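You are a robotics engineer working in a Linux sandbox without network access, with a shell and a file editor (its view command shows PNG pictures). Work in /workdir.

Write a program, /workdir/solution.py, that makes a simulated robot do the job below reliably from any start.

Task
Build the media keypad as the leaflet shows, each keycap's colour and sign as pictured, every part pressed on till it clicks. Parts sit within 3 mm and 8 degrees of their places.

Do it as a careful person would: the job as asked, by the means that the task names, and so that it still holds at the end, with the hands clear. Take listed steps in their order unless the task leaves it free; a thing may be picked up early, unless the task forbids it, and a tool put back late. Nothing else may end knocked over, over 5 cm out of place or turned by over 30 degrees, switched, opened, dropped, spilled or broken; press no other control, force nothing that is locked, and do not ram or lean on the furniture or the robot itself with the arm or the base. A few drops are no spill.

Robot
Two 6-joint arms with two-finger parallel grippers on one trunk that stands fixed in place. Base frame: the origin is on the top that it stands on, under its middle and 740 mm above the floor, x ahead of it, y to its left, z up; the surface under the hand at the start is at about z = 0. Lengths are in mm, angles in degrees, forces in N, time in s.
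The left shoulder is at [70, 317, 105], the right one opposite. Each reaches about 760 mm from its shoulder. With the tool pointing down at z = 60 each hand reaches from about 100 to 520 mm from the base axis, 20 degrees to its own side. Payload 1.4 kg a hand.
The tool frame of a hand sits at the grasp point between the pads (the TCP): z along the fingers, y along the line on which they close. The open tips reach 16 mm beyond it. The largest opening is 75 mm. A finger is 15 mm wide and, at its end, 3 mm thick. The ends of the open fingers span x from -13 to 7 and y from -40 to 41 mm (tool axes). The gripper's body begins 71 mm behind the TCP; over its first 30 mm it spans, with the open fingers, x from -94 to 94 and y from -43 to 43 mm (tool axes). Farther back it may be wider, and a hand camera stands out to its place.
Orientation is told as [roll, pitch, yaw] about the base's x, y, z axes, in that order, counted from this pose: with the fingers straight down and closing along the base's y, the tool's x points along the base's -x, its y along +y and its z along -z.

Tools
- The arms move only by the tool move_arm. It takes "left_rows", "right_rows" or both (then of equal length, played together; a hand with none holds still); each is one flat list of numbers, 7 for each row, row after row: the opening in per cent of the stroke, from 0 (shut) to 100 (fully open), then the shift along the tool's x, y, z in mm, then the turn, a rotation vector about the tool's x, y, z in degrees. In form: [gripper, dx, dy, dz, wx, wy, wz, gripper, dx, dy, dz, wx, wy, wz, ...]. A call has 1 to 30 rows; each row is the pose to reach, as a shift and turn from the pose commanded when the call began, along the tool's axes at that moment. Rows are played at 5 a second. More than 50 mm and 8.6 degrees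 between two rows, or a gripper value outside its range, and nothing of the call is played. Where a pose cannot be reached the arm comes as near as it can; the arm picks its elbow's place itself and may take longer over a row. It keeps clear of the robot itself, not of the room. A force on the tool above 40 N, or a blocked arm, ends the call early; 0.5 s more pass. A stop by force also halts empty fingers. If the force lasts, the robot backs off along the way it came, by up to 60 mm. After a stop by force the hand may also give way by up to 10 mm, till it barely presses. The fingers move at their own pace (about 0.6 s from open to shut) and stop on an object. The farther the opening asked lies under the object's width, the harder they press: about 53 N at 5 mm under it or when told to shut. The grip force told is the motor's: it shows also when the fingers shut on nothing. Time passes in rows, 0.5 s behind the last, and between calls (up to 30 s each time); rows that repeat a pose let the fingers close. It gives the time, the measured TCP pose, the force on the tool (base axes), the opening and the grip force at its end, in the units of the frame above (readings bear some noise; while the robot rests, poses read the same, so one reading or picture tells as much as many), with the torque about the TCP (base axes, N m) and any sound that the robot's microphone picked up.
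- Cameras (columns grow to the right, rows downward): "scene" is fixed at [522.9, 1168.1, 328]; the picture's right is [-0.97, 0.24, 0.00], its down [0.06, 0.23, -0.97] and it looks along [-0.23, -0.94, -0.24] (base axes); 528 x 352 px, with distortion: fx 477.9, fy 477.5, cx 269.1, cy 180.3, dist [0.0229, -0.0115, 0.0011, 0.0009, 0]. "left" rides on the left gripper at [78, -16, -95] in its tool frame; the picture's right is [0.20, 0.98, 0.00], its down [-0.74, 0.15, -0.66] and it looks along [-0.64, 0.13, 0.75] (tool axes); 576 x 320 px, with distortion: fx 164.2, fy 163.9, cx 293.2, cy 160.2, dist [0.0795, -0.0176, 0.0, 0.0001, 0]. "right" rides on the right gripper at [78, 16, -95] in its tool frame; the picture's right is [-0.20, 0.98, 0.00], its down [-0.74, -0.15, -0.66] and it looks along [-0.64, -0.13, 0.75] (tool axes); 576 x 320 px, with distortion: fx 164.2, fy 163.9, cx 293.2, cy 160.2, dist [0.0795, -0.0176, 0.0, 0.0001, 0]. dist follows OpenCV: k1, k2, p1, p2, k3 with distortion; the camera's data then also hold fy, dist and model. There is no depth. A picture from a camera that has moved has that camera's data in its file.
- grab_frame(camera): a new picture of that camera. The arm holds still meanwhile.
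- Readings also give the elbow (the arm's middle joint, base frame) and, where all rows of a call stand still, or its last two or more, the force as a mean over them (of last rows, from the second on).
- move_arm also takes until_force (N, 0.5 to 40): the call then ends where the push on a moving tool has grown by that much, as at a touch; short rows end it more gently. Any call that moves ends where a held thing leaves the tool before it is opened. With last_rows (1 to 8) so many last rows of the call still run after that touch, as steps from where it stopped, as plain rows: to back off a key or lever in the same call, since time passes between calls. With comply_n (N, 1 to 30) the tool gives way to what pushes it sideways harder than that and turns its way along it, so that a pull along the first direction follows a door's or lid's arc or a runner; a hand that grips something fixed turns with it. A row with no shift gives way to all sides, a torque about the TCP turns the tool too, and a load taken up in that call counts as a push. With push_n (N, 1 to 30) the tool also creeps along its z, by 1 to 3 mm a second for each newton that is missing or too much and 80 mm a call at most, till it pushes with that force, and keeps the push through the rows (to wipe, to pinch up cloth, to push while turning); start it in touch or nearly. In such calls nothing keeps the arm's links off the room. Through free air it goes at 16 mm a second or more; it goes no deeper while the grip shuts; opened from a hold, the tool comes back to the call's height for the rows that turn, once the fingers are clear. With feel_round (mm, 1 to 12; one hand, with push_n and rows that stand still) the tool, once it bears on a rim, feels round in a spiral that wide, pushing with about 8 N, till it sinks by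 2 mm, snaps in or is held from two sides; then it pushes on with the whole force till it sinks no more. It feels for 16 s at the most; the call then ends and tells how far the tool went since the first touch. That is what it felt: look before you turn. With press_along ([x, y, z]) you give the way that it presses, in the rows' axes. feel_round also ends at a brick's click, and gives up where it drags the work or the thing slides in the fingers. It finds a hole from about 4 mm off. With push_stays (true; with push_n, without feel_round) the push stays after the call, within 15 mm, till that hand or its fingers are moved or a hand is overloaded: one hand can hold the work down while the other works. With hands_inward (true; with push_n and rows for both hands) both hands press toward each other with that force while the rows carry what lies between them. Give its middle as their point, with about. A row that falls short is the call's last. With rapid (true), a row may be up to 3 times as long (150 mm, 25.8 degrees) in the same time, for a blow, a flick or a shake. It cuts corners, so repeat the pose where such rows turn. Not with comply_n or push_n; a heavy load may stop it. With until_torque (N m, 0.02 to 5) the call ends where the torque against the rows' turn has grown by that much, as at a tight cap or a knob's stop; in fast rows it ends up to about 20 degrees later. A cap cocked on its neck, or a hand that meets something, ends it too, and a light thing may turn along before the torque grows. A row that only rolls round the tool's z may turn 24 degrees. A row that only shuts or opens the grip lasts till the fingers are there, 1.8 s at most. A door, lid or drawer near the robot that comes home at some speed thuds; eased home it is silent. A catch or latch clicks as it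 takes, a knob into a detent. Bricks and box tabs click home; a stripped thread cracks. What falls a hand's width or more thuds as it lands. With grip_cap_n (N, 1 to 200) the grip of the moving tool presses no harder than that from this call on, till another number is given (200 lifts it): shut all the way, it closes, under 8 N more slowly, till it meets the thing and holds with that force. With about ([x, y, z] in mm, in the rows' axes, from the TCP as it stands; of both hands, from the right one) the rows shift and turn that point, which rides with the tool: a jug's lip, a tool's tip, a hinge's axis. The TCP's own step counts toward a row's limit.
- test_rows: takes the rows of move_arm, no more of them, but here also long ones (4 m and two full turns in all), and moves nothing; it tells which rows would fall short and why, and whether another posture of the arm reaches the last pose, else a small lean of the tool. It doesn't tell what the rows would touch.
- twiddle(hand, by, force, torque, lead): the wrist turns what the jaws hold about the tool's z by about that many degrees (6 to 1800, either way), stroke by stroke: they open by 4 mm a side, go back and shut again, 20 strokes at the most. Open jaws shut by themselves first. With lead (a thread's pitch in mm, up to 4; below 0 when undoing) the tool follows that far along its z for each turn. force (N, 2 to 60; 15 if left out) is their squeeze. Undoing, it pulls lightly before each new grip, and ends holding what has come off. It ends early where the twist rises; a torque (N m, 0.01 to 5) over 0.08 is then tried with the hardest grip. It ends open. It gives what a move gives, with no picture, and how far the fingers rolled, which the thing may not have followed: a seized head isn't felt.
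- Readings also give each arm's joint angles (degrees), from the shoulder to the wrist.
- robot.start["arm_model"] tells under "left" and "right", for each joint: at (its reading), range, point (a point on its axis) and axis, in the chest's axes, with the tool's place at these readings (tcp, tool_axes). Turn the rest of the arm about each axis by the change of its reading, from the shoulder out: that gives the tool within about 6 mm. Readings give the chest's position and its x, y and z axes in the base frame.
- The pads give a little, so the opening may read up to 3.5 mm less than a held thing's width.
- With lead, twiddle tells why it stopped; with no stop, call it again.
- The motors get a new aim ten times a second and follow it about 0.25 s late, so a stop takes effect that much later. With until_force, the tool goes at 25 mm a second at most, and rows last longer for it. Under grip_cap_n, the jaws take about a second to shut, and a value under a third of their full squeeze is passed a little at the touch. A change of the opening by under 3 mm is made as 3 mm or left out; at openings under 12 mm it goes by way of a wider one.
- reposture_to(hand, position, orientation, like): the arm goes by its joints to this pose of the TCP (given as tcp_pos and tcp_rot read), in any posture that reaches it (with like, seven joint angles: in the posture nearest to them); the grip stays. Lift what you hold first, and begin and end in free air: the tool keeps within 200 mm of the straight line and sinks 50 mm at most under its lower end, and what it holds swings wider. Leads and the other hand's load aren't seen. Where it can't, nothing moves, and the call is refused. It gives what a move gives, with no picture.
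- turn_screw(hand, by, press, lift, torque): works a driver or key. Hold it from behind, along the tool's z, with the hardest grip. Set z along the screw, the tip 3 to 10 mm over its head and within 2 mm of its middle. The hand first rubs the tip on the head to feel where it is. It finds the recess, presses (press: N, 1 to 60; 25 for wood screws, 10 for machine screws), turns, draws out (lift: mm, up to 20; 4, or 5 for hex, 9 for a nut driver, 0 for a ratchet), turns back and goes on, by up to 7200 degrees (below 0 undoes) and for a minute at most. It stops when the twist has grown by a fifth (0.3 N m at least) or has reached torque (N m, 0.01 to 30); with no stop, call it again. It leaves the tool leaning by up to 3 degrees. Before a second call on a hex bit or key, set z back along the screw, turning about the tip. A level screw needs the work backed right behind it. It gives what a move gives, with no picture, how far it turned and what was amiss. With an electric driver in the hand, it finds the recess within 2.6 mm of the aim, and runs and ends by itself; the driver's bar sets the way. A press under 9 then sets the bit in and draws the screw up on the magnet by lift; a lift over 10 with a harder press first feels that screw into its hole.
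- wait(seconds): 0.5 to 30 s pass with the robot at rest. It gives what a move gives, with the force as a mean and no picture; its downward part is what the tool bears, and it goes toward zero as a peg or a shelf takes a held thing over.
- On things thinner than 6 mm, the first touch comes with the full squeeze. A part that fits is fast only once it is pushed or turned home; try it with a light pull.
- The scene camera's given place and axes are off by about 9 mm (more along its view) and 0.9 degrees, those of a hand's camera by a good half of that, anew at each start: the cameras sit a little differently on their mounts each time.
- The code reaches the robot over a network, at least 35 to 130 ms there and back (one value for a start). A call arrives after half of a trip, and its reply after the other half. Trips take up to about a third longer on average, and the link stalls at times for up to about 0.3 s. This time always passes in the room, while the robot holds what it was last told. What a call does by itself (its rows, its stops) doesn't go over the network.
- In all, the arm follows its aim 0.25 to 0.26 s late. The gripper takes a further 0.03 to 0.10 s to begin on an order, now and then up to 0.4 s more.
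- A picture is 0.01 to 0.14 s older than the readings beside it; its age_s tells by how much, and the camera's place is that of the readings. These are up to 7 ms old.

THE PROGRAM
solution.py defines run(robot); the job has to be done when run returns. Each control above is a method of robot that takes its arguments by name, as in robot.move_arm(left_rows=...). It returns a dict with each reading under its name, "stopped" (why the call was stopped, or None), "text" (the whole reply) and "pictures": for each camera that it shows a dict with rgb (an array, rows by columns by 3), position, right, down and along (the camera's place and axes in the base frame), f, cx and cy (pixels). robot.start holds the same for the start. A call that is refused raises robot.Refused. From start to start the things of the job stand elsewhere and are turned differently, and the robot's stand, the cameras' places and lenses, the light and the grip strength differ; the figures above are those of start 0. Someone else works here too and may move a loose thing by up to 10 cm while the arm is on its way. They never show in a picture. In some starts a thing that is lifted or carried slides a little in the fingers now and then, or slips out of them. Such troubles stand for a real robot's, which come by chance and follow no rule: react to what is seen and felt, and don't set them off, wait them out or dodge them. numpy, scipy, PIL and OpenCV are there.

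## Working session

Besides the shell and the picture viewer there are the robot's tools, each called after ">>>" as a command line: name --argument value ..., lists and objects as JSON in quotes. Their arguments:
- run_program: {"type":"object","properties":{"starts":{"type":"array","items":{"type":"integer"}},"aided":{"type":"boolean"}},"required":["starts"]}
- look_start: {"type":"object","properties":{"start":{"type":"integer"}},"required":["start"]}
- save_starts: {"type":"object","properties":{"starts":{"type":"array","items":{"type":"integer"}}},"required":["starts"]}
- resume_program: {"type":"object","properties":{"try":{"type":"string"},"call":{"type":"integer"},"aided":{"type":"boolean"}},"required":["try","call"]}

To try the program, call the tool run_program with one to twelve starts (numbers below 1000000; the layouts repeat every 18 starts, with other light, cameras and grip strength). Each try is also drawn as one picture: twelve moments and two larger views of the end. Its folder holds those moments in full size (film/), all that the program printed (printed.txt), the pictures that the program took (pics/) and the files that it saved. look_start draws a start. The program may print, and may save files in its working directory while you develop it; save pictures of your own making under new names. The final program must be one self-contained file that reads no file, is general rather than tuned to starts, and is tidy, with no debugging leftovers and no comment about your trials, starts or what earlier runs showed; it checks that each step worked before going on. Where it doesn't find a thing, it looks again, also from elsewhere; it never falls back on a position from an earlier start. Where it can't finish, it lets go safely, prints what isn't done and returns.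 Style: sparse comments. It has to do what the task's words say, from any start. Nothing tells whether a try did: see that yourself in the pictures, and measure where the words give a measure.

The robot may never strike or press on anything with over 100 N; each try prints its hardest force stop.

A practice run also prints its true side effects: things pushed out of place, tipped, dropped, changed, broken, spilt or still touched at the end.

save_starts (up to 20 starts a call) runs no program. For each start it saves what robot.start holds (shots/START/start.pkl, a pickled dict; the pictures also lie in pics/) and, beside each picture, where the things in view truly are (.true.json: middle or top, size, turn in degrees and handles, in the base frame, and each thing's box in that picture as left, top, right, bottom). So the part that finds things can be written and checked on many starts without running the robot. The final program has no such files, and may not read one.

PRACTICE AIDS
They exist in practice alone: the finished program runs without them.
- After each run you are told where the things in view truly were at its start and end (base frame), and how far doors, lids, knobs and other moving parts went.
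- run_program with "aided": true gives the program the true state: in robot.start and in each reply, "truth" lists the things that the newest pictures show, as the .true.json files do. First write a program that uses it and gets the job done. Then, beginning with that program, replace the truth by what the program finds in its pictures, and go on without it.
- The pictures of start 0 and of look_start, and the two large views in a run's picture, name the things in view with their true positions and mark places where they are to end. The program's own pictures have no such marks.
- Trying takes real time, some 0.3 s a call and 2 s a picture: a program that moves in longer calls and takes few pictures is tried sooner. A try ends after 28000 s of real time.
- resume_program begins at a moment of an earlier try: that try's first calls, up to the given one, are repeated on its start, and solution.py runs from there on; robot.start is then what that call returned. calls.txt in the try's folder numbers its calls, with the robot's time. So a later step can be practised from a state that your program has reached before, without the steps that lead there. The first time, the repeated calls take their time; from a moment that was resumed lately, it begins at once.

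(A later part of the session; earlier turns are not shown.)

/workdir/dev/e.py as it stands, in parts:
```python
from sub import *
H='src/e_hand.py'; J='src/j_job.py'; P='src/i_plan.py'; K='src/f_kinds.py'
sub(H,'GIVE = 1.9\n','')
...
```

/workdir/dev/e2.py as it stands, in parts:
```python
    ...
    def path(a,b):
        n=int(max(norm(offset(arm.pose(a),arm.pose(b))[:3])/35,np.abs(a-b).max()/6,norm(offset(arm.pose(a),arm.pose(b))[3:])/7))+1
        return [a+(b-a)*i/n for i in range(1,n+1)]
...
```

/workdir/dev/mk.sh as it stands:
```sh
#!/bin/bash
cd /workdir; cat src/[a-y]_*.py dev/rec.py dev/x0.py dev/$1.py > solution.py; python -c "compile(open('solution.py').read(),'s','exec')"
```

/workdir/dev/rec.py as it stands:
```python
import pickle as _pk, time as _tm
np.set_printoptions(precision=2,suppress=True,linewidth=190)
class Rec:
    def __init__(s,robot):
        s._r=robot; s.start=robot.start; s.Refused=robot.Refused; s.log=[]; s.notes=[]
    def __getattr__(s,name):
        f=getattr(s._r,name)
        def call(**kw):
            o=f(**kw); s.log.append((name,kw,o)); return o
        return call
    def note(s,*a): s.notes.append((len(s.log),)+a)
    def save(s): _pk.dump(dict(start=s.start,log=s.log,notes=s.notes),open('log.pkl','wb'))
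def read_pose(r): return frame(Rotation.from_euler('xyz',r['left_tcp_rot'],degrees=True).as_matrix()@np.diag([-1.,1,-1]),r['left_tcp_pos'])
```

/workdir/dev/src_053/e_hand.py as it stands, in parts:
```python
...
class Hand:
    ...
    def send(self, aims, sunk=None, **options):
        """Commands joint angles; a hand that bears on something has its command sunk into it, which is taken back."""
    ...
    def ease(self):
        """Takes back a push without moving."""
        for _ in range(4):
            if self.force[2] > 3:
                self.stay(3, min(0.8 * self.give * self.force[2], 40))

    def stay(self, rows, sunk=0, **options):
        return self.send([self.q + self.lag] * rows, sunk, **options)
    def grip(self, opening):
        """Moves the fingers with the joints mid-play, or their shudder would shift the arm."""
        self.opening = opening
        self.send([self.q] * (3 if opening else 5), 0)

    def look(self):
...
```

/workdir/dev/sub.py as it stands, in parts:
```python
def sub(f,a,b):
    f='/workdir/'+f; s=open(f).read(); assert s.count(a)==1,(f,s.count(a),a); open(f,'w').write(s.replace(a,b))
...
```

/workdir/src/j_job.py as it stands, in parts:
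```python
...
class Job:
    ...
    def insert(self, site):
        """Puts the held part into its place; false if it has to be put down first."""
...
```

```bash
cd /workdir && python - <<'E'
import sys; sys.path.insert(0,'dev')
from sub import sub
sub('src/e_hand.py','''        self.send([self.q] * (3 if opening else 5), 0)
''','''        for _ in range(4):
            self.send([self.q] * (3 if opening else 5), 0)
            if opening or self.width < 1.5 or self.reply["left_grip_force"] > 10:
                break
''')
E
cat src/g_room.py src/h_survey.py; cat dev/f9.py
```

```text
def finger_points():
    """One finger's surface, with y counted outward from its pad."""
    points = []
    for z in (16.8, 13, 10, 7, 4, 0, -5, -12, -20, -30, -42, -52):
        back, front, inner, outer, rear = (np.interp(z, FINGER[:, 0], column) for column in FINGER.T[1:])
        for share in np.linspace(0, 1, 5 if z > 5 else 7):
            x = front + (back - front) * share
            points += [(x, inner, z), (x, outer + (rear + 1 - outer) * share, z)]
    return np.array(points)


def box_points(low, high, counts):
    return np.array(list(itertools.product(*(np.linspace(*ends) for ends in zip(low, high, counts)))))


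TIPS = finger_points()
BODY = np.vstack([box_points((-94, -43, -150), (-20, 43, -71), (3, 3, 3)),
                  box_points((-20, -60, -101), (30, 60, -66), (2, 4, 2)),
                  box_points((64, -30, -110), (94, -2, -80), (2, 2, 2)),
                  circle(-170, 120, n=8), circle(-240, 120, n=8)])
OUTLINE = np.vstack([BODY, box_points((-4, -20, 16), (8, 20, 16), (2, 2, 1)), oblong(-50, 72, 90, (-28, 0))])
HEADROOM = 50.0


def fingers_at(*widths):
    return np.vstack([TIPS * (1, side, 1) + (0, side * width / 2, 0) for width in widths for side in (1, -1)])


class Block:
    """A box that the hand keeps clear of."""

    def __init__(self, pose, low, high, margin=0.0):
        low, high = np.array(low, float), np.array(high, float)
        self.pose = pose @ shift(*(low + high) / 2)
        self.inward, self.half, self.margin = inverse(self.pose), (high - low) / 2, margin

    def gap(self, points):
        beyond = np.abs(place(self.inward, points)) - self.half
        return float((np.linalg.norm(np.maximum(beyond, 0), axis=1) + np.minimum(beyond.max(1), 0)).min()) - self.margin

    def under(self, points, aside):
        """The height of an upright block, widened a little, beneath each point."""
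        within = (np.abs(place(self.inward, points))[:, :2] < self.half[:2] + aside).all(1)
        return within * (self.pose[2, 3] + self.half[2])


def prism(points):
    (x, y), (w, d), yaw = cv2.minAreaRect(np.float32(points[:, :2]))
    return Block(shift(x, y, 0) @ spin(0, 0, yaw), (-w / 2, -d / 2, 0), (w / 2, d / 2, points[:, 2].max()))


def gap(blocks, points):
    return min(block.gap(points) for block in blocks)


class Room:
    """What stands on the table, and the ways past it."""

    def __init__(self, hand):
        self.hand, self.arm, self.low, self.parts = hand, hand.arm, {}, []
        self.tall = {"pole": Block(np.eye(4), (-1, -1, 0), (1, 1, 600), 52),
                     "base": Block(shift(*self.arm.root), (-1, -1, 0), (1, 1, 165), 66)}
        self.dice = np.random.default_rng(0)

    def allows(self, q, pose, slack=0.0):
        return (self.arm.room(q) > 4 - slack / 3 and 14 - slack < q[2] < 147 + slack / 2
                and gap(self.tall.values(), place(pose, OUTLINE)) > -slack)

    def reaches(self, *poses, slack=0.0):
        return all(self.allows(self.hand.joints(pose), pose, slack) for pose in poses)

    def blocks(self, near, without=None):
        blocks = sum(self.low.values(), [part.block for part in self.parts if part is not without])
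        return [block for block in blocks if block.gap([near]) < 170]

    @staticmethod
    def headroom(blocks, points, aside):
        """How far the points can go straight down."""
        points = points[points[:, 2] < points[:, 2].min() + 40]
        return float((points[:, 2] - np.max([0 * points[:, 2]] + [b.under(points, aside) for b in blocks], 0)).min())

    def floor(self, point):
        tops = [self.low[name][0] for name in ("case", "holder", "tray") if name in self.low]
        return max([0.0] + [2 * top.half[2] for top in tops if top.gap([np.r_[point[:2], 2]]) < 0])

    def floors(self, kind, eye, spot):
        """What a part seen at a spot could lie on, and whether it would be sunk into it."""
        def over(height):
            return eye + (spot - eye) * (height + 6 - eye[2]) / (spot[2] - eye[2])

        for fitted in self.low["case"][:1:-1]:
            height = 2 * fitted.half[2] - 2.5
            if fitted.gap([over(height) * (1, 1, 0.5)]) < -1:
                return [(height, False)]
        floors = []
        for height in (0, TRAY_FLOOR, HOLDER_HEIGHT, CASE_HEIGHT):
            if any(abs(self.floor(over(height) + aside) - height) < 0.1 for aside in circle(0, 10, n=6)):
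                floors += [(height, sunk) for sunk in (False, True) if not sunk or kind.foot and height > 10]
        return floors or [(0, False)]

    def unhidden(self, view, spot):
        """The view without those pixels of the holder or the case that may lie in front of a spot beside it."""
        for name, look, height in (("holder", "orange", HOLDER_HEIGHT), ("case", "case", CASE_HEIGHT)):
            if name in self.low and -5 < self.low[name][0].gap([spot * (1, 1, 0.6)]) < 30:
                view, rays = copy.copy(view), view.lens.rays @ view.pose[:3, :3].T
                slope = np.hypot(rays[..., 0], rays[..., 1]) / np.maximum(-rays[..., 2], 0.05)
                nearer = slope * (view.pose[2, 3] - height) < norm((spot - view.pose[:3, 3])[:2]) + 3
                own = cv2.morphologyEx(np.uint8(view.looks[look] > 0.5), cv2.MORPH_OPEN, np.ones((5, 5), np.uint8))
                view.valid = view.valid * ~(nearer & (cv2.dilate(own, np.ones((3, 3), np.uint8)) > 0))
        return view

    def above(self, pose, load=()):
        """The pose lifted until the fingertips and their load pass over everything low."""
        lowest = place(pose, np.vstack([OUTLINE, *load]))[:, 2].min()
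        return shift(0, 0, max(HEADROOM - lowest, 0)) @ pose

    def route(self, start, goal, load):
        """Joint stations that lead to a goal, no lower and no nearer to tall things than its ends are; or None."""
        points, ends = np.vstack([OUTLINE, *load]), [self.hand.gauge.hand(q, 0) for q in (start, goal)]
        floor = min([HEADROOM] + [place(pose, points)[:, 2].min() for pose in ends]) - 4
        slack = 6 + max(-gap(self.tall.values(), place(ends[0], OUTLINE)), 0)

        def free(a, b):
            poses = ((q, self.hand.gauge.hand(q, 0)) for q in np.linspace(a, b, int(np.abs(b - a).max() / 3) + 3)[1:-1])
            return all(self.allows(q, pose, slack) and place(pose, points)[:, 2].min() > floor for q, pose in poses)

        if free(start, goal):
            return [goal]
        for spread in np.linspace(2, 25, 400):
            via = start + (goal - start) * self.dice.uniform(0.2, 0.8) + self.dice.normal(0, spread, 6)
            if self.arm.room(via) > 2 and free(via, goal) and free(start, via):
                return [via, goal]
        return None

    def leant(self, pose):
        """The pose, leant outward if the wrist would else meet its stop."""
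        outward = np.r_[0, 0, 0, unit(cross(pose[:3, 3] - self.arm.root, Z))]
        poses = (nudge(pose, lean * outward) for lean in (0, 2, 4, 7, 10))
        return next((other for other in poses if self.arm.room(self.hand.joints(other)) > 1.5), pose)

    def lift(self, load=()):
        """Straight up out of the low things, as far as the arm reaches."""
        hand = self.hand
        for share in (1, 0.7, 0.4):
            pose = self.leant(nudge(hand.pose, share * offset(self.above(hand.pose, load), hand.pose)))
            if pose[2, 3] < hand.pose[2, 3] + 4:
                return True
            q = hand.joints(pose)
            if self.allows(q, pose, 8) and (q[2] > 32 or share < 0.5):
                return hand.go([pose], stride=14)
        return True

    def travel(self, pose, load=()):
        hand, goal = self.hand, self.hand.joints(pose)
        stations = goal is not None and self.lift(load) and self.route(hand.q, goal, load)
        if not stations:
            return False
        aims = hand.aims(stations, 34)
        return hand.send(aims + aims[-1:])

    def lookout(self, point, distance, yaw, pitch, beyond, load):
        """A pose near the one asked from which the hand's camera sees a point well, or None."""
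        facing = shift(*point) @ spin(0, 0, heading(point - self.arm.root))
        options = itertools.product(range(-20, 41, 10), (1, 0.6, 0), (0, 40, 80, -40), (0, 25, -25, 70, -70))
        for lean, share, back, aside in sorted(options, key=lambda o: abs(o[0] - pitch) + abs(yaw) * (1 - o[1]) / 2
                                               + abs(o[2]) / 3 + abs(o[3])):
            pose = (facing @ shift(-back, 0, 0) @ spin(0, -lean, 0) @ spin(0, 0, yaw * share + aside)
                    @ shift(beyond, 0, distance) @ DOWN)
            pose = self.above(pose, load)
            if self.reaches(pose):
                return pose
        return None


class Stuck(Exception):
    """A step could not be done."""


class Survey:
    """Finds the things on the table, and gauges the arm on the case and the holder."""

    HEIGHTS = {"case": CASE_HEIGHT, "holder": HOLDER_HEIGHT}
    ENOUGH = {"case": 0.5, "holder": 0.6, "tray": 0.68, "leaflet": 0.45}

    def __init__(self, robot):
        self.robot, self.hand = robot, Hand(robot)
        self.room = Room(self.hand)
        self.scene = View(robot.start["pictures"]["scene"])
        self.views, self.places, self.seated, self.mistaken = [], {}, [], []
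        self.held, self.dropped = None, False
        self.probes = {"case": case_probes(), "holder": holder_probes(), "tray": tray_probes(),
                       "leaflet": leaflet_probes()}
        self.grid = np.dstack(np.meshgrid(np.arange(0.0, 800, 5), np.arange(0.0, 800, 5), [0], indexing="ij"))
        self.green = np.zeros(self.grid.shape[:2], np.float32)

    @property
    def load(self):
        return [place(self.held.pose, self.held.kind.model.corners)] if self.held else []

    def look(self):
        view = self.hand.look()
        self.views = self.views[-11:] + [view]
        near = np.linalg.norm(self.grid - view.pose[:3, 3], axis=2) < 420
        self.green = np.maximum(self.green, near * view.sample(view.looks["table"] * view.valid, self.grid))
        return view

    def look_at(self, point, distance, yaw=0, pitch=10, beyond=20):
        pose = self.room.lookout(np.asarray(point, float), distance, yaw, pitch, beyond, self.load)
        if pose is not None:
            self.room.travel(pose, self.load)
        return self.look()

    def sweep(self, yaw=0):
        """Views of all the table within reach."""
        for reach, headings in ((220, (60, 15, -30, -70)), (400, (-15, 15, 45)), (560, (40, 15))):
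            for towards in headings:
                yield self.look_at(self.room.arm.root + turn(Z * (towards + yaw / 5)) @ X * reach, 100, yaw)

    def seek(self, name, views, near=None, radius=130):
        """The likeliest place of a large thing, with its score."""
        centre, radius = (self.room.arm.root, 700) if near is None else (near[:3, 3], radius)
        yaws = np.arange(0, 360 if name in ("case", "leaflet") else 180, 4)
        if name in self.hand.gauge.marks:
            yaws = heading(self.places[name][:3, 0]) + np.arange(-44, 45, 4)
        elif name == "leaflet" and near is not None:
            yaws = heading(near[:3, 0]) + np.arange(-8, 9, 4)
        _, rough = next(search(views, self.probes[name], centre, radius, 5.0, yaws))
        return self.adjust(name, views, rough, 12)

    def adjust(self, name, views, pose, radius):
        yaws = heading(pose[:3, 0]) + np.arange(-5, 5.1)
        return next(search(views, self.probes[name], pose[:3, 3], radius, 1.5, yaws))

    def set(self, name, pose, margin=14):
        self.places[name] = pose = level(pose, self.HEIGHTS.get(name, 0)) if name != "case" else pose
        foot = level(pose, 0)
        if name == "leaflet":
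            half = 200 + margin
            self.room.tall[name] = Block(foot @ leaflet_face(), (-half, 0, -120), (half, 297, 0), margin)
            self.room.low[name] = [Block(foot, (-210, -96, 0), (210, 96, 3))]
        elif name == "tray":
            self.room.low[name] = [Block(foot, (-115, -65, 0), (115, 65, TRAY_FLOOR))]
            self.room.low[name] += [Block(foot, (x - w, y - d, 0), (x + w, y + d, 9)) for x, y, w, d in (
                (113, 0, 3, 65), (-113, 0, 3, 65), (0, 63, 115, 3), (0, -63, 115, 3))]
        elif name == "holder":
            self.room.low[name] = [Block(foot, (-102, -50, 0), (102, 50, HOLDER_HEIGHT))]
        else:
            self.room.low[name] = [Block(foot, (-64, -44, 0), (64, 44, CASE_HEIGHT)),
                                   Block(foot @ shift(*SHAFT, 0), (-3, -3, 0), (3, 3, 28.5))]
            self.room.low[name] += [prism(place(pose @ site.pose, site.kind.model.corners)) for site in self.seated]

    def seat(self, site):
        """Notes that a part is home."""
        self.seated.append(site)
        self.probes["case"] = case_probes(min(len(self.seated), 6))
        self.set("case", self.places["case"])
        self.room.parts = [part for part in self.room.parts if self.room.floor(part.centre) < CASE_HEIGHT]

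    def guesses(self, name):
        if name in self.places:
            yield self.places[name]
        scene = View(self.robot.grab_frame(camera="scene")["pictures"]["scene"], self.scene.lens)
        for views in itertools.chain([[scene], [self.hand.locate(view) for view in self.views]], zip(self.sweep())):
            score, pose = self.seek(name, views) if views else (0, None)
            if score > 0.7 * self.ENOUGH[name]:
                yield pose

    def find(self, name):
        """Sees a large thing from the hand: where it was last seen, else anywhere."""
        for pose in self.guesses(name):
            for _ in range(3):
                view = self.look_at(pose[:3, 3], *((70, 0, 10, 20) if name == "case" else (100, 0, 15, 0)))
                score, found = self.seek(name, [view], pose)
                if score < 0.7 * self.ENOUGH[name]:
                    break
                if score > self.ENOUGH[name] and norm(offset(found, pose)[:2]) < 50:
                    self.set(name, level(found, self.HEIGHTS.get(name, 0)))
                    return view
                pose = found
        raise Stuck(f"the {name} is not to be seen")

    def fit(self, name, view, pose, slack, plan=((2, 10), (1, 10)), prior=None):
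        """The case's or the holder's pose near a guess, with what lies on them left out."""
        view = copy.copy(view)
        if self.held:
            view.hide(self.held.kind.model.pieces, view.hand @ self.held.pose, 2)
        if name == "holder":
            other = cv2.morphologyEx(np.uint8(view.looks["other"] > 0.5), cv2.MORPH_OPEN, np.ones((5, 5), np.uint8))
            view.valid = view.valid * (1 - cv2.dilate(other, np.ones((7, 7), np.uint8)))
        model = holder_model() if name == "holder" else case_model(sum((site.pieces for site in self.seated), []))
        prior = level(pose, self.HEIGHTS[name]) if prior is None else prior
        return Fit(model, [view], pose if pose[2, 3] else prior, slack, plan, prior, place(prior, model.corners))

    def sights(self, name, view):
        """The poses that a view allows for the case or the holder."""
        score, rough = self.adjust(name, [view], self.places[name], 40)
        if score < 0.8 * self.ENOUGH[name]:
            return []
        starts = [rough, self.places[name]] + [rough @ shift(aside, 0, 0) for aside in (7, -7) if name == "holder"]
        fits = []
        for flip in (0, 180) if name == "holder" else (0,):
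            flat = [self.fit(name, view, start @ spin(0, 0, flip), (8, 8, 0.5, 0.04, 0.04, 3), ((2, 10),))
                    for start in starts]
            flat.sort(key=lambda fit: fit.cost / fit.area)
            fits += [self.fit(name, view, fit.pose, (8, 3), ((1, 14),)) for fit in flat[:2]]
        return [Sight(name, self.HEIGHTS[name], view, fit) for fit in fits]

    def calibrate(self, name, needed, shots):
        """Lets the gauge learn from views of the case or the holder, till enough of them agree."""
        before, views = self.hand.gauge, []
        for shot in (None, *shots):
            view = self.look_at(self.places[name][:3, 3], *shot) if shot else self.find(name)
            views.append(self.sights(name, view))
            self.hand.gauge, count = before.agreed(views)
            for known in self.hand.gauge.marks:
                self.set(known, self.hand.gauge.mark(known))
            if not shot:
                self.see_leaflet(28)
            if count >= needed:
                return

    def track(self, name, view, same_height=False):
        """Follows a large thing in a view; false if it is not where it was."""
        before = self.places[name]
        score, rough = self.adjust(name, [view], before, 9)
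        if score < 0.8 * self.ENOUGH[name]:
            return False
        slack = (4, 4, 0.4, 0.15, 0.15, 2) if name == "case" else (3, 3, 0.1, 0.05, 0.05, 1)
        starts = before, nudge(before, offset(rough, before) * (1, 1, 0, 0, 0, 1))
        fits = [self.fit(name, view, start, (4, 4, 0.01, 0.005, 0.005, 2), prior=start) if same_height
                else self.fit(name, view, start, slack) for start in starts]
        self.set(name, min(fits, key=lambda fit: fit.cost / fit.area).pose)
        return True

    def see_leaflet(self, margin):
        """Measures the leaflet in the hand's views; a few of them may not show its ends."""
        before = self.places.get("leaflet")
        score, pose = self.seek("leaflet", [self.hand.locate(view) for view in self.views], before, 60)
        if score > self.ENOUGH["leaflet"]:
            along = 0 if before is None or len(self.views) > 7 else place(inverse(pose), before[:3, 3])[0]
            self.set("leaflet", pose @ shift(along, 0, 0), margin)

    def begin(self):
        for name in self.probes:
            score, pose = self.seek(name, [self.scene])
            if score > 0.8 * self.ENOUGH[name]:
                self.set(name, level(pose, self.HEIGHTS.get(name, 0)), 50)
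        self.calibrate("case", 4, ((60, 70, 0, 35), (60, -70, 10, 35), (45, 0, -10, 30), (80, 35, 20, 20),
                                   (50, -35, 0, 30)))
        self.calibrate("holder", 3, ((70, -60, 25, 20), (70, 60, 25, 20), (90, 0, 20, -20), (80, -30, 30, 0)))
        self.find("tray")
        self.see_leaflet(14)
        for view in self.views[-4:]:
            self.notice(self.hand.locate(view), KINDS)

    def cleared(self, view):
        """The view without the case; after a drop, only without what belongs on it."""
        view, case, count = copy.copy(view), self.places["case"], len(self.seated)
        view.discount_cloth()
        body = [Piece([oblong(-CASE_HEIGHT, 128, 88), oblong(0, 128, 88)], "mask")]
        if not self.dropped:
            view.hide(sum((site.pieces for site in self.seated), body), case, 1)
            return view
        valid, colour = view.valid, SITES[count].kind.name.split()[0]
        view.hide(sum((site.pieces for site in self.seated if site.at != SITES[count].at), []), case, 1)
        if colour in ("blue", "green", "purple", "yellow"):
            own = cv2.morphologyEx(np.uint8(view.looks[colour] > 0.5), cv2.MORPH_CLOSE, np.ones((11, 11), np.uint8))
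            view.valid = np.where(own, valid, view.valid)
        holes = [Piece([oblong(0, 16, at=at)], "hole") for at in HOLES[count:]]
        holes.append(Piece([oblong(0, 14, 6, SLOT)], "hole"))
        tray = [Piece([oblong(0, 230, 130), oblong(9, 230, 130)], "mask")]
        darkest = 0.5 if SITES[count].kind is DISPLAY else 0.33
        plate = view.discount_metal(view.outline(body, case), view.outline(holes, case), darkest)
        view.discount_metal(view.outline(tray, self.places["tray"]), 0, darkest)
        view.looks["case"] = plate
        return view

    def plausible(self, view, spot, kind):
        eye = view.pose[:3, 3]
        return (norm(spot - eye) < 300 and norm((spot - self.room.arm.root)[:2]) > (130 if kind is DISPLAY else 95)
                and view.shows(spot + (circle(0, 1.6 * kind.radius) + circle(0, 5))) > (0.6 if self.dropped else 0.8)
                and gap(self.room.tall.values(), np.linspace(eye, spot, 12)[3:]) > 0
                and all(part.kind is not kind or norm((spot - part.centre)[:2]) > 16 for part in self.mistaken))

    def convincing(self, part):
        """The knob has to match less well where neither a loose keycap nor the holder could pass for it."""
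        alone = len(self.seated) == len(SITES) - 1 and self.room.low["holder"][0].gap([part.centre]) > 15
        return part.merit > part.kind.enough - 0.17 * alone

    def notice(self, view, kinds, centre=None, radius=170):
        """Renews the list of loose parts from a view."""
        centre = view.beneath(view.lens.centre - (0, 40), 9) if centre is None else centre
        view, eye, found = self.cleared(view), view.pose[:3, 3], []
        for kind in kinds:
            hits = itertools.takewhile(lambda hit: hit[0] > 0.25, search([view], kind.probes, centre, radius, 2.5, [0]))
            spots = (pose[:3, 3] + 9 * Z for _, pose in hits)
            for spot in itertools.islice((spot for spot in spots if self.plausible(view, spot, kind)), 10):
                floors = self.room.floors(kind, eye, spot)
                found.append(Sighting(kind, self.room.unhidden(view, spot), spot, floors, self.dropped))
        found = sorted(filter(self.convincing, found), key=lambda part: -part.merit)
        old = [part for part in self.room.parts if not (
            part.kind in kinds and np.abs(part.centre - centre)[:2].max() < radius - 8
            and norm(part.centre - eye) < 210 and self.plausible(view, part.centre, part.kind))]
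        self.room.parts = []
        for part in found + old:
            if all(norm((part.centre - other.centre)[:2]) > (part.kind.radius + other.kind.radius) / 2
                   for other in self.room.parts):
                self.room.parts.append(part)
        return [part for part in found if part in self.room.parts]


_rng=np.random.default_rng(); _done=set()
SITES[6:]=[]
_offer=Job.offer
def offer(s,site,pose,again):
    if site.name not in _done and site.name[-1] in PICK:
        _done.add(site.name); h=s.hand
        for _ in range(20):
            d=np.r_[_rng.normal(0,3,2),_rng.uniform(4,14),_rng.normal(0,14,2),_rng.normal(0,15)]
            tip=h.pose@s.survey.held.pose; goal=nudge(tip,d)@inverse(s.survey.held.pose)
            if s.room.reaches(goal): break
        print('DROP',A(d)); h.go([raised(h.pose,8),goal],stride=10); h.grip(h.width+14); h.grip(0) if 0 else None
        h.go([raised(h.pose,22)],stride=10); h.grip(0); s.check()
    return _offer(s,site,pose,again)
Job.offer=offer; PICK=str(_rng.choice(['1246','2356','1356','2456']))
def work(job): job.work()
```

```bash
cd /workdir && cat src/f_kinds.py src/f_things.py
```

```text
class Kind:
    """A sort of part. Its rests are (roll, pitch, how far off it still falls into that rest), the upright one first."""

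    def __init__(self, name, model, looks, rests, core, tips, fold=1, foot=0.0, home=0, never=None, enough=0.3):
        self.name, self.model, self.fold, self.foot, self.never, self.enough = name, model, fold, foot, never, enough
        self.upper = Model([piece for piece in model.pieces if piece.high[2] > 0])
        self.low, self.high = model.corners.min(0), model.corners.max(0)
        self.middle, self.radius = (self.low + self.high) / 2, norm(self.high - self.low) / 2
        self.rests, self.home = [spin(roll, pitch, 0) for roll, pitch, _ in rests], spin(home, 0, 0)[2, :3]
        self.basins = [((spin(roll, pitch, 0) @ spin(0, 0, a))[2, :3], span)
                       for roll, pitch, span in rests for a in range(0, 360, 360 // fold) if span]
        self.core, self.tips, self.marks = core, tips, model.pieces[2:] if name.endswith("keycap") else []
        # The hand's shadow lies unevenly on a held keycap, so its faces take their colours from the picture.
        shaded = self.marks and Piece(model.pieces[0].points.reshape(-1, 4, 3), "side", top="top")
        self.gripped = Model([shaded, *self.marks]) if shaded else self.upper
        self.signs = [[mark.moved(spin(0, 0, a)) for mark in self.marks] for a in range(0, 360, 90)]
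        self.metal = "tray" if looks.keys() & {"grey", "white", "black"} else "dull"
        disc, ring = circle(9, 8, n=6), circle(9, 2 * self.radius + 10)
        self.probes = [(look, weight * sign, points) for look, weight in looks.items()
                       for sign, points in ((1, disc), (-1, ring))]

    def bottom(self, pose):
        return place(pose, self.model.corners)[:, 2].min()

    def centre(self, pose):
        return place(pose, self.middle)

    def sighted(self, pose, eye, spot, floor, sunk=False):
        """The pose shifted to lie on a floor, on the line of sight to a spot."""
        height = floor + self.centre(pose)[2] - (pose[2, 3] if sunk else self.bottom(pose))
        return shift(*eye + (spot - eye) * (height - eye[2]) / (spot[2] - eye[2]) - self.centre(pose)) @ pose

    def settled(self, pose):
        """The pose it falls into when let go on the table, and a doubt that is under 1 where that is sure."""
        doubt, up = min(((angle(pose[2, :3], up) / span, up) for up, span in self.basins), key=lambda basin: basin[0])
        pose = nudge(pose, np.r_[0, 0, 0, swing(pose[:3, :3] @ up, Z)])
        return shift(0, 0, -self.bottom(pose)) @ pose, doubt

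    def match(self, view, pose, signs, leeway=1.5):
        """How well each sign fits the part's top, from 0 to 1, and the top's contrast; None if it is hidden."""
        y, x = np.nonzero(view.outline([Piece([oblong(self.high[2], 0.58 * self.core[0])], "mask")], pose) * view.valid)
        eye = inverse(pose) @ view.pose
        if len(x) < 12 or eye[2, 3] < 0.25 * norm(eye[:3, 3]):
            return None
        taps = np.array([(*tap, 0) for tap in itertools.product(np.arange(-1.2, 1.3, 0.4), repeat=2)])
        weights = np.exp(-np.square(taps).sum(1))
        rays = (view.lens.rays[y, x, None] + taps / view.lens.f) @ eye[:3, :3].T
        spots = (eye[:3, 3] + rays * (self.high[2] - eye[2, 3]) / rays[..., 2:])[..., :2]
        slopes = np.linalg.qr(np.c_[np.ones(len(x)), spots.mean(1)])[0]
        plain = np.eye(len(x)) - slopes @ slopes.T
        bright = view.rgb[y, x].mean(1)
        seen = plain @ bright
        slips = np.array(list(itertools.product(np.arange(-leeway, leeway + 0.1, 0.3), repeat=2)))
        cells, matches = np.clip(np.int32((spots + slips[:, None, None]) * 10 + 120), 0, 239), []
        for sign in signs:
            canvas = np.zeros((240, 240), np.int8)
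            for mark in sign:
                shade = -1 if mark.paints[0] == "ink" else 1
                cv2.fillConvexPoly(canvas, np.int32(mark.points[:, :2] * 10 + 120), shade)
            drawn = canvas[cells[..., 1], cells[..., 0]] @ weights @ plain
            matches.append(max((drawn @ seen / (np.linalg.norm(drawn, axis=1) * norm(seen) + 1e-6)).max(), 0))
        return np.array(matches), seen.std() / bright.mean()

    def read(self, view, pose):
        """The evidence for a keycap's sign in each quarter turn, and how plainly any sign shows."""
        matches, contrast = self.match(view, pose, self.signs) or (np.zeros(4), None)
        plainness = 0.5 if contrast is None else ramp(matches.max(), 0.55, 0.75) * ramp(contrast, 0.03, 0.08)
        return np.log(1.01 / (1.01 - matches ** 2)), float(plainness)

    def legible(self, view, pose):
        """How well a keycap's sign shows just where a pose puts it; zero if it hardly does."""
        seen = self.match(view, pose, self.signs, 0.3)
        return seen[0].max() if seen and seen[0].max() > 0.6 else 0

    def righted(self, view, pose):
        """The pose of a keycap or the knob with that face up which shows: the top, or the one with the socket."""
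        flip = shift(*self.middle) @ spin(180, 0, 0) @ shift(*-self.middle)
        upright = pose if pose[2, 2] > 0 else pose @ flip
        seen = self.match(view, upright, [self.model.pieces[1:2]] + self.signs)
        if seen is None:
            return pose
        matches, contrast = seen
        return upright @ flip if matches[0] > max(0.55, *matches[1:]) and contrast > 0.08 else upright


SWITCH = Kind("switch", switch_model(), {"red": 1, "grey": 1, "other": 1}, [(0, 0, 32), (79, 0, 14), (113, 0, 14)],
              core=(15.6, 15.6, 2.8), tips=0.2, fold=4, foot=6.2)
CAPS = [Kind(colour + " keycap", cap_model(colour), {colour: 1},
             [(0, 0, 48), (108, 0, 12), (-108, 0, 12), (0, 108, 12), (0, -108, 12), (180, 0, 30)],
             core=(18, 18, 4.4), tips=2.0, never="red" if colour == "white" else None, enough=0.25)
        for colour in SIGNS]
DISPLAY = Kind("display", display_model(), {"black": 1, "other": 0.5},
               [(0, 0, 0), (25, 0, 43), (90, 0, 20), (-90, 0, 20), (-59, 0, 0), (180, 0, 25),
                (0, 90, 12), (0, -90, 12)],
               core=(34, 20, 9.8), tips=5.0, foot=6.6, home=15, enough=0.25)
KNOB = Kind("knob", knob_model(), {"copper": 1}, [(0, 0, 45), (90, 0, 18), (180, 0, 30)],
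            core=(22, 22, 13.3), tips=4.0, fold=24, enough=0.62)
KINDS = [SWITCH, *CAPS, DISPLAY, KNOB]


class Site:
    """A part's place in the case, with heights above it: where the part catches, below which it is surely inside,
    above which it has surely missed, where it meets the rim, where it clears its neighbours, and where it is aimed."""

    def __init__(self, name, kind, at, seat, heights, fine):
        self.name, self.kind, self.pose, self.at, self.fine = name, kind, shift(*at, seat), at, fine
        self.catch, self.inside, self.doubt, self.entry, self.clear, self.watch = heights
        self.pieces = [piece.moved(self.pose) for piece in kind.upper.pieces]
        beside = (at[0], at[1] - math.copysign(9, at[1]), kind.foot)
        self.bare = beside if kind.foot else (54, -36, 0) if kind is KNOB else (38, 12, 0)

    def holds(self, part, case):
        """Whether a part that was seen stands upright in this place."""
        seat = case @ self.pose
        pose = self.kind.sighted(part.pose, part.eye, part.centre, seat[2, 3] + 0.8, True)
        step = offset(pose, seat)
        return norm(step[:2]) < 2.8 and pose[2, 2] > 0.98 and abs(wrap(step[5], 360 / self.kind.fold)) < 10


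SITES = [Site(f"switch {i + 1}", SWITCH, at, 0.0, (1.7, 3.4, 3.4, 6.2, 8.7, 10.7), 0.6) for i, at in enumerate(HOLES)]
SITES += [Site(kind.name, kind, at, 6.6, (1.0, 1.9, 5.5, 3.7, 11.5, 13.5), 0.8) for kind, at in zip(CAPS, HOLES)]
SITES += [Site("display", DISPLAY, SLOT_BODY, 0.0, (5.0, 3.4, 6.1, 6.6, 9.5, 33), 0.45),
          Site("knob", KNOB, SHAFT, 1.0, (1.0, 5.3, 8.5, 10.2, 13, 15), 0.8)]


class Part:
    """A loose part, where it is thought to lie."""

    def __init__(self, kind, pose):
        self.kind, self.merit, self.votes = kind, 1.0, np.zeros(4)
        self.lay(pose)

    def lay(self, pose):
        self.pose, self.centre, self.block = pose, self.kind.centre(pose), prism(place(pose, self.kind.model.corners))

    def refine(self):
        return self


class Sighting(Part):
    """A part as one view shows it: the best of all the ways it could lie at a spot."""

    def __init__(self, kind, view, spot, floors, tumbled):
        self.kind, self.view, self.eye, self.leans, self.merit = kind, view, view.pose[:3, 3], False, 0
        self.spot, self.refined = spot, False
        self.rests, self.votes = kind.rests if tumbled or kind.foot else kind.rests[:1], np.zeros(4)
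        self.ground = ["table", "case"] + ["orange"] * (kind is not KNOB)
        self.ground += [kind.metal] * any(height not in (0, HOLDER_HEIGHT) for height, _ in floors)
        self.around = spot + np.array(circle(-7, 2 * kind.radius + 10) + circle(9, 2 * kind.radius + 10))
        self.patches = {floor: Patch(view, self.model(floor), self.around, 1, self.ground) for floor in floors}
        trials = self.tried(self.rests[:1], 15)
        if self.merit < max(0.5, kind.enough):
            self.tried(self.rests[1:], 30, trials)

    def tried(self, rests, step, trials=()):
        """Slides the part over the picture in each way of lying, and takes the best."""
        kind, view, spot, trials = self.kind, self.view, self.spot, list(trials)
        reach = int(view.lens.f * 0.6 * kind.radius / norm(spot - self.eye)) + 1
        for (floor, patch), rest in itertools.product(self.patches.items(), rests):
            span = 360 // kind.fold if abs(rest[2, 2]) > 0.999 else 360
            for yaw in range(0, span, step) if rest[2, 2] > 0.999 or not floor[1] else ():
                pose = kind.sighted(spin(0, 0, yaw) @ rest, self.eye, spot, *floor)
                score, slid = patch.slide(pose, reach)
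                pose = kind.sighted(pose, self.eye, view.beneath(view.pixels(spot) + slid, spot[2]), *floor)
                trials.append((score, pose, floor))
        trials.sort(key=lambda trial: -trial[0])
        if trials:
            self.take(*trials[0][1:])
        return trials

    def model(self, floor):
        return self.kind.upper if floor[1] else self.kind.model

    def take(self, pose, floor):
        kind = self.kind
        self.lay(pose)
        self.floor, self.merit = floor, self.patches[floor].merit(pose)
        if kind.never:
            top = place(pose, circle(kind.high[2], 4))
            self.merit -= float(self.view.sample(self.view.looks[kind.never], top[None]).mean())

    def fit(self, pose, floor, tilt, plan):
        guess = self.kind.sighted(pose, self.eye, self.kind.centre(pose), *floor)
        fit = Fit(self.model(floor), [self.view], guess, (8, 8, 0.2 + tilt / 20, tilt, tilt, 30), plan,
                  around=self.around, ground=self.ground)
        fit.floor, fit.up = floor, guess[2, :3]
        fit.cost += 0.1 * fit.area * (fit.pose[2, 2] < 0.8) - 0.5 * fit.patches[0].slide(fit.pose, 0)[0]
        return fit

    def refine(self):
        """Fits the likeliest different poses closely, at rest and leaning."""
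        if self.refined:
            return self
        self.refined = True
        trials, chosen = self.tried(self.rests, 15), []
        for upright in (True, False):
            group = []
            for _, pose, floor in trials:
                if len(group) < 6 and (pose[2, 2] > 0.8) == upright and all(
                        floor != other or norm(offset(pose, near)[3:]) > 25 for near, other in group):
                    group.append((pose, floor))
            chosen += group
        fits = sorted((self.fit(*trial, 1, ((1, 8),)) for trial in chosen), key=lambda fit: fit.cost)
        resting = fits[0]
        for _ in range(2):
            fits = [self.fit(fit.pose, fit.floor, 15, ((1, 6),)) for fit in fits[:4]]
        leaning = min(fits, key=lambda fit: fit.cost)
        poised = self.kind is DISPLAY and resting.up[2] > 0.999 and not resting.floor[1]
        self.leans = poised or (leaning.cost < resting.cost - 0.12 * resting.area - 8
                                and angle(leaning.pose[2, :3], resting.pose[2, :3]) > 7)
        fit = leaning if self.leans else resting
        self.take(fit.pose, fit.floor)
        if not self.leans:
            level = nudge(fit.pose, np.r_[0, 0, 0, swing(fit.pose[:3, :3] @ fit.up, Z)])
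            self.lay(shift(*self.centre - self.kind.centre(level)) @ level)
        if not self.kind.foot and len(self.rests) > 1 and abs(self.pose[2, 2]) > 0.8:
            self.lay(self.kind.righted(self.view, self.pose))
        if self.kind.marks:
            votes, plainness = self.kind.read(self.view, self.pose)
            self.votes, self.merit = np.roll(votes, -votes.argmax()), self.merit * plainness
            self.lay(self.pose @ spin(0, 0, 90 * votes.argmax()))
        return self


def at_height(z, places):
    return [(x, y, z) for x, y in places]


def case_probes(filled=0):
    holes = at_height(CASE_HEIGHT, HOLES[filled:] + [SLOT])
    plain = at_height(CASE_HEIGHT, [(x, y) for x in (14, 54) for y in (-20, 0, 20)] + [(x, 0) for x, _ in HOLES[:3]])
    return [("grey", 1, border(CASE_HEIGHT, 118, 78)), ("grey", -0.5, border(CASE_HEIGHT, 140, 100)),
            ("table", 0.5, border(0, 146, 106)), ("grey", 0.5, plain), ("dark", -0.5, plain),
            ("dark", len(holes) / 7, holes)]


def holder_probes():
    return [("orange", 1, border(12, 192, 88, 8)), ("orange", -1, border(12, 218, 114, 8))]


def tray_probes():
    return [("grey", 1, border(6, 214, 114, 8)), ("table", 1, border(4, 244, 144, 8)),
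            ("paper", -0.5, border(6, 150, 90, 4))]


def leaflet_face():
    """The printed face's frame in the leaflet's own: x along its foot, y up its slope."""
    return shift(0, -96, 0) @ spin(63, 0, 0)


def leaflet_probes():
    def face(xs, ys):
        return place(leaflet_face(), [(x, y, 0) for x in xs for y in ys])

    foot, low, high = np.linspace(-200, 200, 11), (6, 22, 42, 68), (100, 160, 220, 280)
    return [("table", -1, face(foot, [7])), ("table", 1, [(x, -105, 0) for x in foot]),
            ("table", -1, face((-203, 203), low)), ("table", 1, face((-217, 217), low)),
            ("paper", 0.7, face((-203, 203), high)), ("paper", -0.7, face((-218, 218), high))]
```

```bash
cd /workdir && bash dev/mk.sh f9 && cat dev/ins.py
```

```text
import sys,glob,re
for d in sorted(glob.glob('/workdir/runs/%s_*'%sys.argv[1])):
    s=d[-3:]+':'
    for l in open(d+'/out.txt'):
        m=re.match(r'\[(\d+)\] (.*)',l)
        if not m: continue
        c,t=m.group(1),m.group(2).strip()
        if t.startswith('=='): s+=' |'+(t.split()[2] if 'switch' in t else t[3:5])
        elif t.startswith('touch off'): s+=' t'+(t.split()[-1][:-1] if 'True' in t else 'FAIL')
        elif t.startswith('offer'): s+=' '+('*' if 'snap' in t else t.split()[1])
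        elif t.startswith('press'): s+='*' if 'snap' in t else ' p'+t.split()[1]
        elif t.startswith('put down'): s+=' v'
        elif 'trying again' in t: s+=' !%s@%s'%(t.split(': ')[1].split(';')[0].split()[-1],c)
        elif t.startswith('DROP'): s+=' D'
        elif t.startswith('GROPE'): s+=' G'+t.split()[3]+'@'+c
        elif t.startswith('SIGN'): s+=' SIGN'
        elif t.startswith('!!') and 'None' not in t.split()[1]: s+=' STOP@'+c
        elif t.startswith(('Stopped','Not fit','The key','LIMIT','Trace','FAULT')): s+=' '+t[:40]
    print(s[:int(sys.argv[2]) if len(sys.argv)>2 else 420])
```

>>> run_program --starts '[336,337,338,339,340,341]' --aided true

```text
start 336: the program ran to its end; ended at 1017 s after 651 calls; force stops 0; side effects: none; picture: runs/066_start336/film.png
truly, at the start (base frame, mm): keypad case middle [390.0, 297.0, 14.0], turned -43.0 degrees; key switch middle [606.0, 482.0, 8.0], turned 6.0 degrees; key switch middle [568.0, 407.0, 8.0], turned -165.0 degrees; key switch middle [513.0, 398.0, 8.0], turned 64.0 degrees; key switch middle [402.0, 468.0, 8.0], turned -146.0 degrees; key switch middle [375.0, 443.0, 8.0], turned -155.0 degrees; key switch middle [516.0, 579.0, 8.0], turned 154.0 degrees; blue keycap middle [156.0, 198.0, 9.0], turned -133.0 degrees; green keycap middle [224.0, 201.0, 9.0], turned -133.0 degrees; purple keycap middle [124.0, 163.0, 9.0], turned -133.0 degrees; yellow keycap middle [159.0, 130.0, 9.0], turned -133.0 degrees; red keycap middle [189.0, 233.0, 9.0], turned -133.0 degrees; white keycap middle [192.0, 165.0, 9.0], turned -133.0 degrees; display module middle [449.0, 500.0, 11.0], turned -11.0 degrees; copper knob middle [108.0, 110.0, 12.0], turned -133.0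 degrees; keypad leaflet middle [455.0, 65.0, 133.0], turned -127.0 degrees
truly, at the end (base frame, mm): keypad case middle [389.0, 297.0, 14.0], turned -43.0 degrees; key switch middle [346.0, 312.0, 19.0], turned -133.0 degrees; key switch middle [400.0, 314.0, 19.0], turned 137.0 degrees; key switch middle [386.0, 327.0, 19.0], turned 137.0 degrees; key switch middle [372.0, 340.0, 19.0], turned 47.0 degrees; key switch middle [374.0, 286.0, 19.0], turned -133.0 degrees; key switch middle [360.0, 299.0, 19.0], turned -133.0 degrees; blue keycap middle [156.0, 198.0, 9.0], turned -133.0 degrees; green keycap middle [224.0, 201.0, 9.0], turned -133.0 degrees; purple keycap middle [124.0, 163.0, 9.0], turned -133.0 degrees; yellow keycap middle [159.0, 130.0, 9.0], turned -133.0 degrees; red keycap middle [189.0, 233.0, 9.0], turned -133.0 degrees; white keycap middle [192.0, 165.0, 9.0], turned -133.0 degrees; display module middle [450.0, 500.0, 11.0], turned -9.0 degrees; copper knob middle [108.0, 110.0, 12.0], turned -133.0 degrees; keypad leaflet middle [455.0, 65.0, 133.0], turned -127.0 degrees

start 337: the program ran to its end; ended at 840 s after 514 calls; force stops 0; side effects: none; picture: runs/066_start337/film.png
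truly, at the start (base frame, mm): keypad case middle [292.0, 302.0, 14.0], turned -24.0 degrees; key switch middle [618.0, 446.0, 8.0], turned 127.0 degrees; key switch middle [517.0, 391.0, 8.0], turned 48.0 degrees; key switch middle [641.0, 473.0, 8.0], turned -106.0 degrees; key switch middle [471.0, 355.0, 8.0], turned -159.0 degrees; key switch middle [566.0, 557.0, 8.0], turned 73.0 degrees; key switch middle [509.0, 574.0, 8.0], turned -163.0 degrees; blue keycap middle [137.0, 195.0, 9.0], turned -136.0 degrees; green keycap middle [205.0, 194.0, 9.0], turned -136.0 degrees; purple keycap middle [103.0, 162.0, 9.0], turned -136.0 degrees; yellow keycap middle [136.0, 127.0, 9.0], turned -136.0 degrees; red keycap middle [172.0, 229.0, 9.0], turned -136.0 degrees; white keycap middle [171.0, 161.0, 9.0], turned -136.0 degrees; display module middle [420.0, 370.0, 6.0], turned -120.0 degrees; copper knob middle [84.0, 110.0, 12.0], turned -136.0 degrees; switch holder middle [495.0, 467.0, 6.0], turned -135.0 degrees
truly, at the end (base frame, mm): keypad case middle [292.0, 302.0, 14.0], turned -24.0 degrees; key switch middle [263.0, 294.0, 19.0], turned -114.0 degrees; key switch middle [279.0, 329.0, 19.0], turned -24.0 degrees; key switch middle [281.0, 286.0, 19.0], turned 155.0 degrees; key switch middle [262.0, 336.0, 19.0], turned -115.0 degrees; key switch middle [246.0, 302.0, 19.0], turned -24.0 degrees; key switch middle [296.0, 321.0, 19.0], turned -24.0 degrees; blue keycap middle [137.0, 195.0, 9.0], turned -136.0 degrees; green keycap middle [205.0, 194.0, 9.0], turned -136.0 degrees; purple keycap middle [103.0, 162.0, 9.0], turned -136.0 degrees; yellow keycap middle [136.0, 127.0, 9.0], turned -136.0 degrees; red keycap middle [172.0, 229.0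, 9.0], turned -136.0 degrees; white keycap middle [171.0, 161.0, 9.0], turned -136.0 degrees; display module middle [420.0, 370.0, 6.0], turned -120.0 degrees; copper knob middle [84.0, 110.0, 12.0], turned -136.0 degrees; keycap tray middle [137.0, 161.0, 5.0], turned -136.0 degrees

start 338: the program ran to its end; ended at 1059 s after 688 calls; force stops 0; side effects: none; picture: runs/066_start338/film.png
truly, at the start (base frame, mm): keypad case middle [341.0, 358.0, 14.0], turned -37.0 degrees; key switch middle [644.0, 429.0, 8.0], turned 112.0 degrees; key switch middle [605.0, 461.0, 8.0], turned 2.0 degrees; key switch middle [532.0, 470.0, 14.0], turned -135.0 degrees; key switch middle [461.0, 518.0, 8.0], turned 39.0 degrees; key switch middle [498.0, 561.0, 8.0], turned -95.0 degrees; key switch middle [511.0, 388.0, 8.0], turned 44.0 degrees; blue keycap middle [172.0, 225.0, 9.0], turned -132.0 degrees; green keycap middle [240.0, 228.0, 9.0], turned -132.0 degrees; purple keycap middle [140.0, 189.0, 9.0], turned -132.0 degrees; yellow keycap middle [176.0, 157.0, 9.0], turned -132.0 degrees; red keycap middle [205.0, 260.0, 9.0], turned -132.0 degrees; white keycap middle [208.0, 192.0, 9.0], turned -132.0 degrees; display module middle [568.0, 634.0, 6.0], turned 131.0 degrees; copper knob middle [124.0, 136.0, 12.0], turned -132.0 degrees; keycap tray middle [174.0, 191.0, 5.0], turned -132.0 degrees
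truly, at the end (base frame, mm): keypad case middle [341.0, 358.0, 14.0], turned -37.0 degrees; key switch middle [327.0, 346.0, 19.0], turned 53.0 degrees; key switch middle [311.0, 357.0, 19.0], turned -37.0 degrees; key switch middle [334.0, 387.0, 19.0], turned 53.0 degrees; key switch middle [319.0, 399.0, 19.0], turned -37.0 degrees; key switch middle [350.0, 376.0, 19.0], turned 52.0 degrees; key switch middle [296.0, 368.0, 19.0], turned -38.0 degrees; blue keycap middle [172.0, 224.0, 9.0], turned -132.0 degrees; green keycap middle [240.0, 228.0, 9.0], turned -133.0 degrees; purple keycap middle [140.0, 189.0, 9.0], turned -132.0 degrees; yellow keycap middle [175.0, 157.0, 9.0], turned -132.0 degrees; red keycap middle [205.0, 260.0, 9.0], turned -132.0 degrees; white keycap middle [208.0, 194.0, 9.0], turned -127.0 degrees; display module middle [568.0, 634.0, 6.0], turned 131.0 degrees; copper knob middle [124.0, 136.0, 12.0], turned -132.0 degrees; keycap tray middle [174.0, 190.0, 5.0], turned -132.0 degrees

start 339: the program ran to its end; ended at 1305 s after 830 calls; force stops 0; side effects: none; picture: runs/066_start339/film.png
truly, at the start (base frame, mm): keypad case middle [375.0, 267.0, 14.0], turned -7.0 degrees; key switch middle [594.0, 443.0, 8.0], turned -104.0 degrees; key switch middle [577.0, 376.0, 8.0], turned 165.0 degrees; key switch middle [616.0, 497.0, 8.0], turned -16.0 degrees; key switch middle [528.0, 589.0, 8.0], turned 108.0 degrees; key switch middle [484.0, 370.0, 8.0], turned 33.0 degrees; key switch middle [443.0, 504.0, 8.0], turned 101.0 degrees; blue keycap middle [143.0, 173.0, 9.0], turned -130.0 degrees; green keycap middle [211.0, 179.0, 9.0], turned -130.0 degrees; purple keycap middle [113.0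, 136.0, 9.0], turned -130.0 degrees; yellow keycap middle [150.0, 105.0, 9.0], turned -130.0 degrees; red keycap middle [174.0, 210.0, 9.0], turned -130.0 degrees; white keycap middle [180.0, 142.0, 9.0], turned -130.0 degrees; display module middle [373.0, 448.0, 6.0], turned -83.0 degrees; copper knob middle [99.0, 82.0, 12.0], turned -130.0 degrees; keypad leaflet middle [488.0, 28.0, 133.0], turned -132.0 degrees
truly, at the end (base frame, mm): keypad case middle [375.0, 267.0, 14.0], turned -7.0 degrees; key switch middle [349.0, 251.0, 19.0], turned -97.0 degrees; key switch middle [368.0, 249.0, 19.0], turned 84.0 degrees; key switch middle [330.0, 254.0, 19.0], turned -97.0 degrees; key switch middle [373.0, 287.0, 19.0], turned 83.0 degrees; key switch middle [335.0, 292.0, 19.0], turned 82.0 degrees; key switch middle [354.0, 289.0, 19.0], turned 83.0 degrees; blue keycap middle [143.0, 173.0, 9.0], turned -130.0 degrees; purple keycap middle [113.0, 136.0, 9.0], turned -130.0 degrees; yellow keycap middle [150.0, 105.0, 9.0], turned -130.0 degrees; white keycap middle [348.0, 117.0, 5.0], turned -32.0 degrees; display module middle [373.0, 448.0, 6.0], turned -83.0 degrees; copper knob middle [99.0, 82.0, 12.0], turned -130.0 degrees; keypad leaflet middle [488.0, 28.0, 133.0], turned -132.0 degrees; keycap tray middle [146.0, 139.0, 5.0], turned -130.0 degrees; switch holder middle [496.0, 465.0, 6.0], turned -135.0 degrees

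start 340: the program ran to its end; ended at 803 s after 515 calls; force stops 0; side effects: none; picture: runs/066_start340/film.png
truly, at the start (base frame, mm): keypad case middle [304.0, 298.0, 14.0], turned 39.0 degrees; key switch middle [595.0, 423.0, 8.0], turned -90.0 degrees; key switch middle [589.0, 593.0, 8.0], turned -112.0 degrees; key switch middle [559.0, 385.0, 8.0], turned 58.0 degrees; key switch middle [389.0, 412.0, 8.0], turned -88.0 degrees; key switch middle [417.0, 382.0, 8.0], turned 146.0 degrees; key switch middle [481.0, 356.0, 8.0], turned -151.0 degrees; blue keycap middle [149.0, 196.0, 9.0], turned -131.0 degrees; green keycap middle [217.0, 201.0, 9.0], turned -131.0 degrees; purple keycap middle [117.0, 160.0, 9.0], turned -131.0 degrees; yellow keycap middle [153.0, 129.0, 9.0], turned -131.0 degrees; red keycap middle [181.0, 232.0, 9.0], turned -131.0 degrees; white keycap middle [185.0, 165.0, 9.0], turned -131.0 degrees; display module middle [444.0, 416.0, 14.0], turned -135.0 degrees; copper knob middle [102.0, 107.0, 12.0], turned -131.0 degrees; switch holder middle [495.0, 467.0, 6.0], turned -135.0 degrees
truly, at the end (base frame, mm): keypad case middle [304.0, 298.0, 14.0], turned 36.0 degrees; key switch middle [296.0, 269.0, 19.0], turned -53.0 degrees; key switch middle [312.0, 280.0, 19.0], turned -144.0 degrees; key switch middle [281.0, 258.0, 19.0], turned 37.0 degrees; key switch middle [259.0, 288.0, 19.0], turned -53.0 degrees; key switch middle [274.0, 300.0, 19.0], turned 127.0 degrees; key switch middle [289.0, 311.0, 19.0], turned -52.0 degrees; blue keycap middle [149.0, 196.0, 9.0], turned -131.0 degrees; green keycap middle [217.0, 201.0, 9.0], turned -131.0 degrees; purple keycap middle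 [117.0, 160.0, 9.0], turned -131.0 degrees; yellow keycap middle [153.0, 129.0, 9.0], turned -131.0 degrees; red keycap middle [181.0, 232.0, 9.0], turned -131.0 degrees; white keycap middle [185.0, 165.0, 9.0], turned -131.0 degrees; display module middle [444.0, 416.0, 14.0], turned -135.0 degrees; copper knob middle [102.0, 107.0, 12.0], turned -131.0 degrees; keycap tray middle [151.0, 162.0, 5.0], turned -131.0 degrees

start 341: the program ran to its end; ended at 1182 s after 699 calls; force stops 0; side effects: none; picture: runs/066_start341/film.png
truly, at the start (base frame, mm): keypad case middle [367.0, 319.0, 14.0], turned -87.0 degrees; key switch middle [621.0, 452.0, 8.0], turned -111.0 degrees; key switch middle [673.0, 498.0, 8.0], turned 43.0 degrees; key switch middle [617.0, 497.0, 8.0], turned -39.0 degrees; key switch middle [544.0, 611.0, 8.0], turned 108.0 degrees; key switch middle [467.0, 531.0, 8.0], turned 169.0 degrees; key switch middle [533.0, 422.0, 9.0], turned 132.0 degrees; blue keycap middle [175.0, 209.0, 9.0], turned -133.0 degrees; green keycap middle [243.0, 211.0, 9.0], turned -133.0 degrees; purple keycap middle [143.0, 174.0, 9.0], turned -133.0 degrees; yellow keycap middle [178.0, 141.0, 9.0], turned -133.0 degrees; red keycap middle [208.0, 244.0, 9.0], turned -133.0 degrees; white keycap middle [211.0, 176.0, 9.0], turned -133.0 degrees; display module middle [449.0, 421.0, 9.0], turned -125.0 degrees; copper knob middle [126.0, 121.0, 12.0], turned -133.0 degrees; keycap tray middle [177.0, 175.0, 5.0], turned -133.0 degrees
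truly, at the end (base frame, mm): keypad case middle [367.0, 319.0, 14.0], turned -87.0 degrees; key switch middle [348.0, 322.0, 19.0], turned -177.0 degrees; key switch middle [347.0, 341.0, 19.0], turned 93.0 degrees; key switch middle [346.0, 360.0, 19.0], turned 94.0 degrees; key switch middle [386.0, 324.0, 19.0], turned -87.0 degrees; key switch middle [384.0, 362.0, 19.0], turned -87.0 degrees; key switch middle [385.0, 343.0, 19.0], turned 4.0 degrees; blue keycap middle [176.0, 208.0, 9.0], turned -133.0 degrees; green keycap middle [244.0, 211.0, 9.0], turned -133.0 degrees; purple keycap middle [143.0, 173.0, 9.0], turned -133.0 degrees; yellow keycap middle [178.0, 140.0, 9.0], turned -133.0 degrees; red keycap middle [208.0, 243.0, 9.0], turned -133.0 degrees; white keycap middle [212.0, 176.0, 9.0], turned -133.0 degrees; display module middle [449.0, 422.0, 9.0], turned -124.0 degrees; copper knob middle [127.0, 120.0, 12.0], turned -133.0 degrees; keycap tray middle [177.0, 174.0, 5.0], turned -133.0 degrees
```

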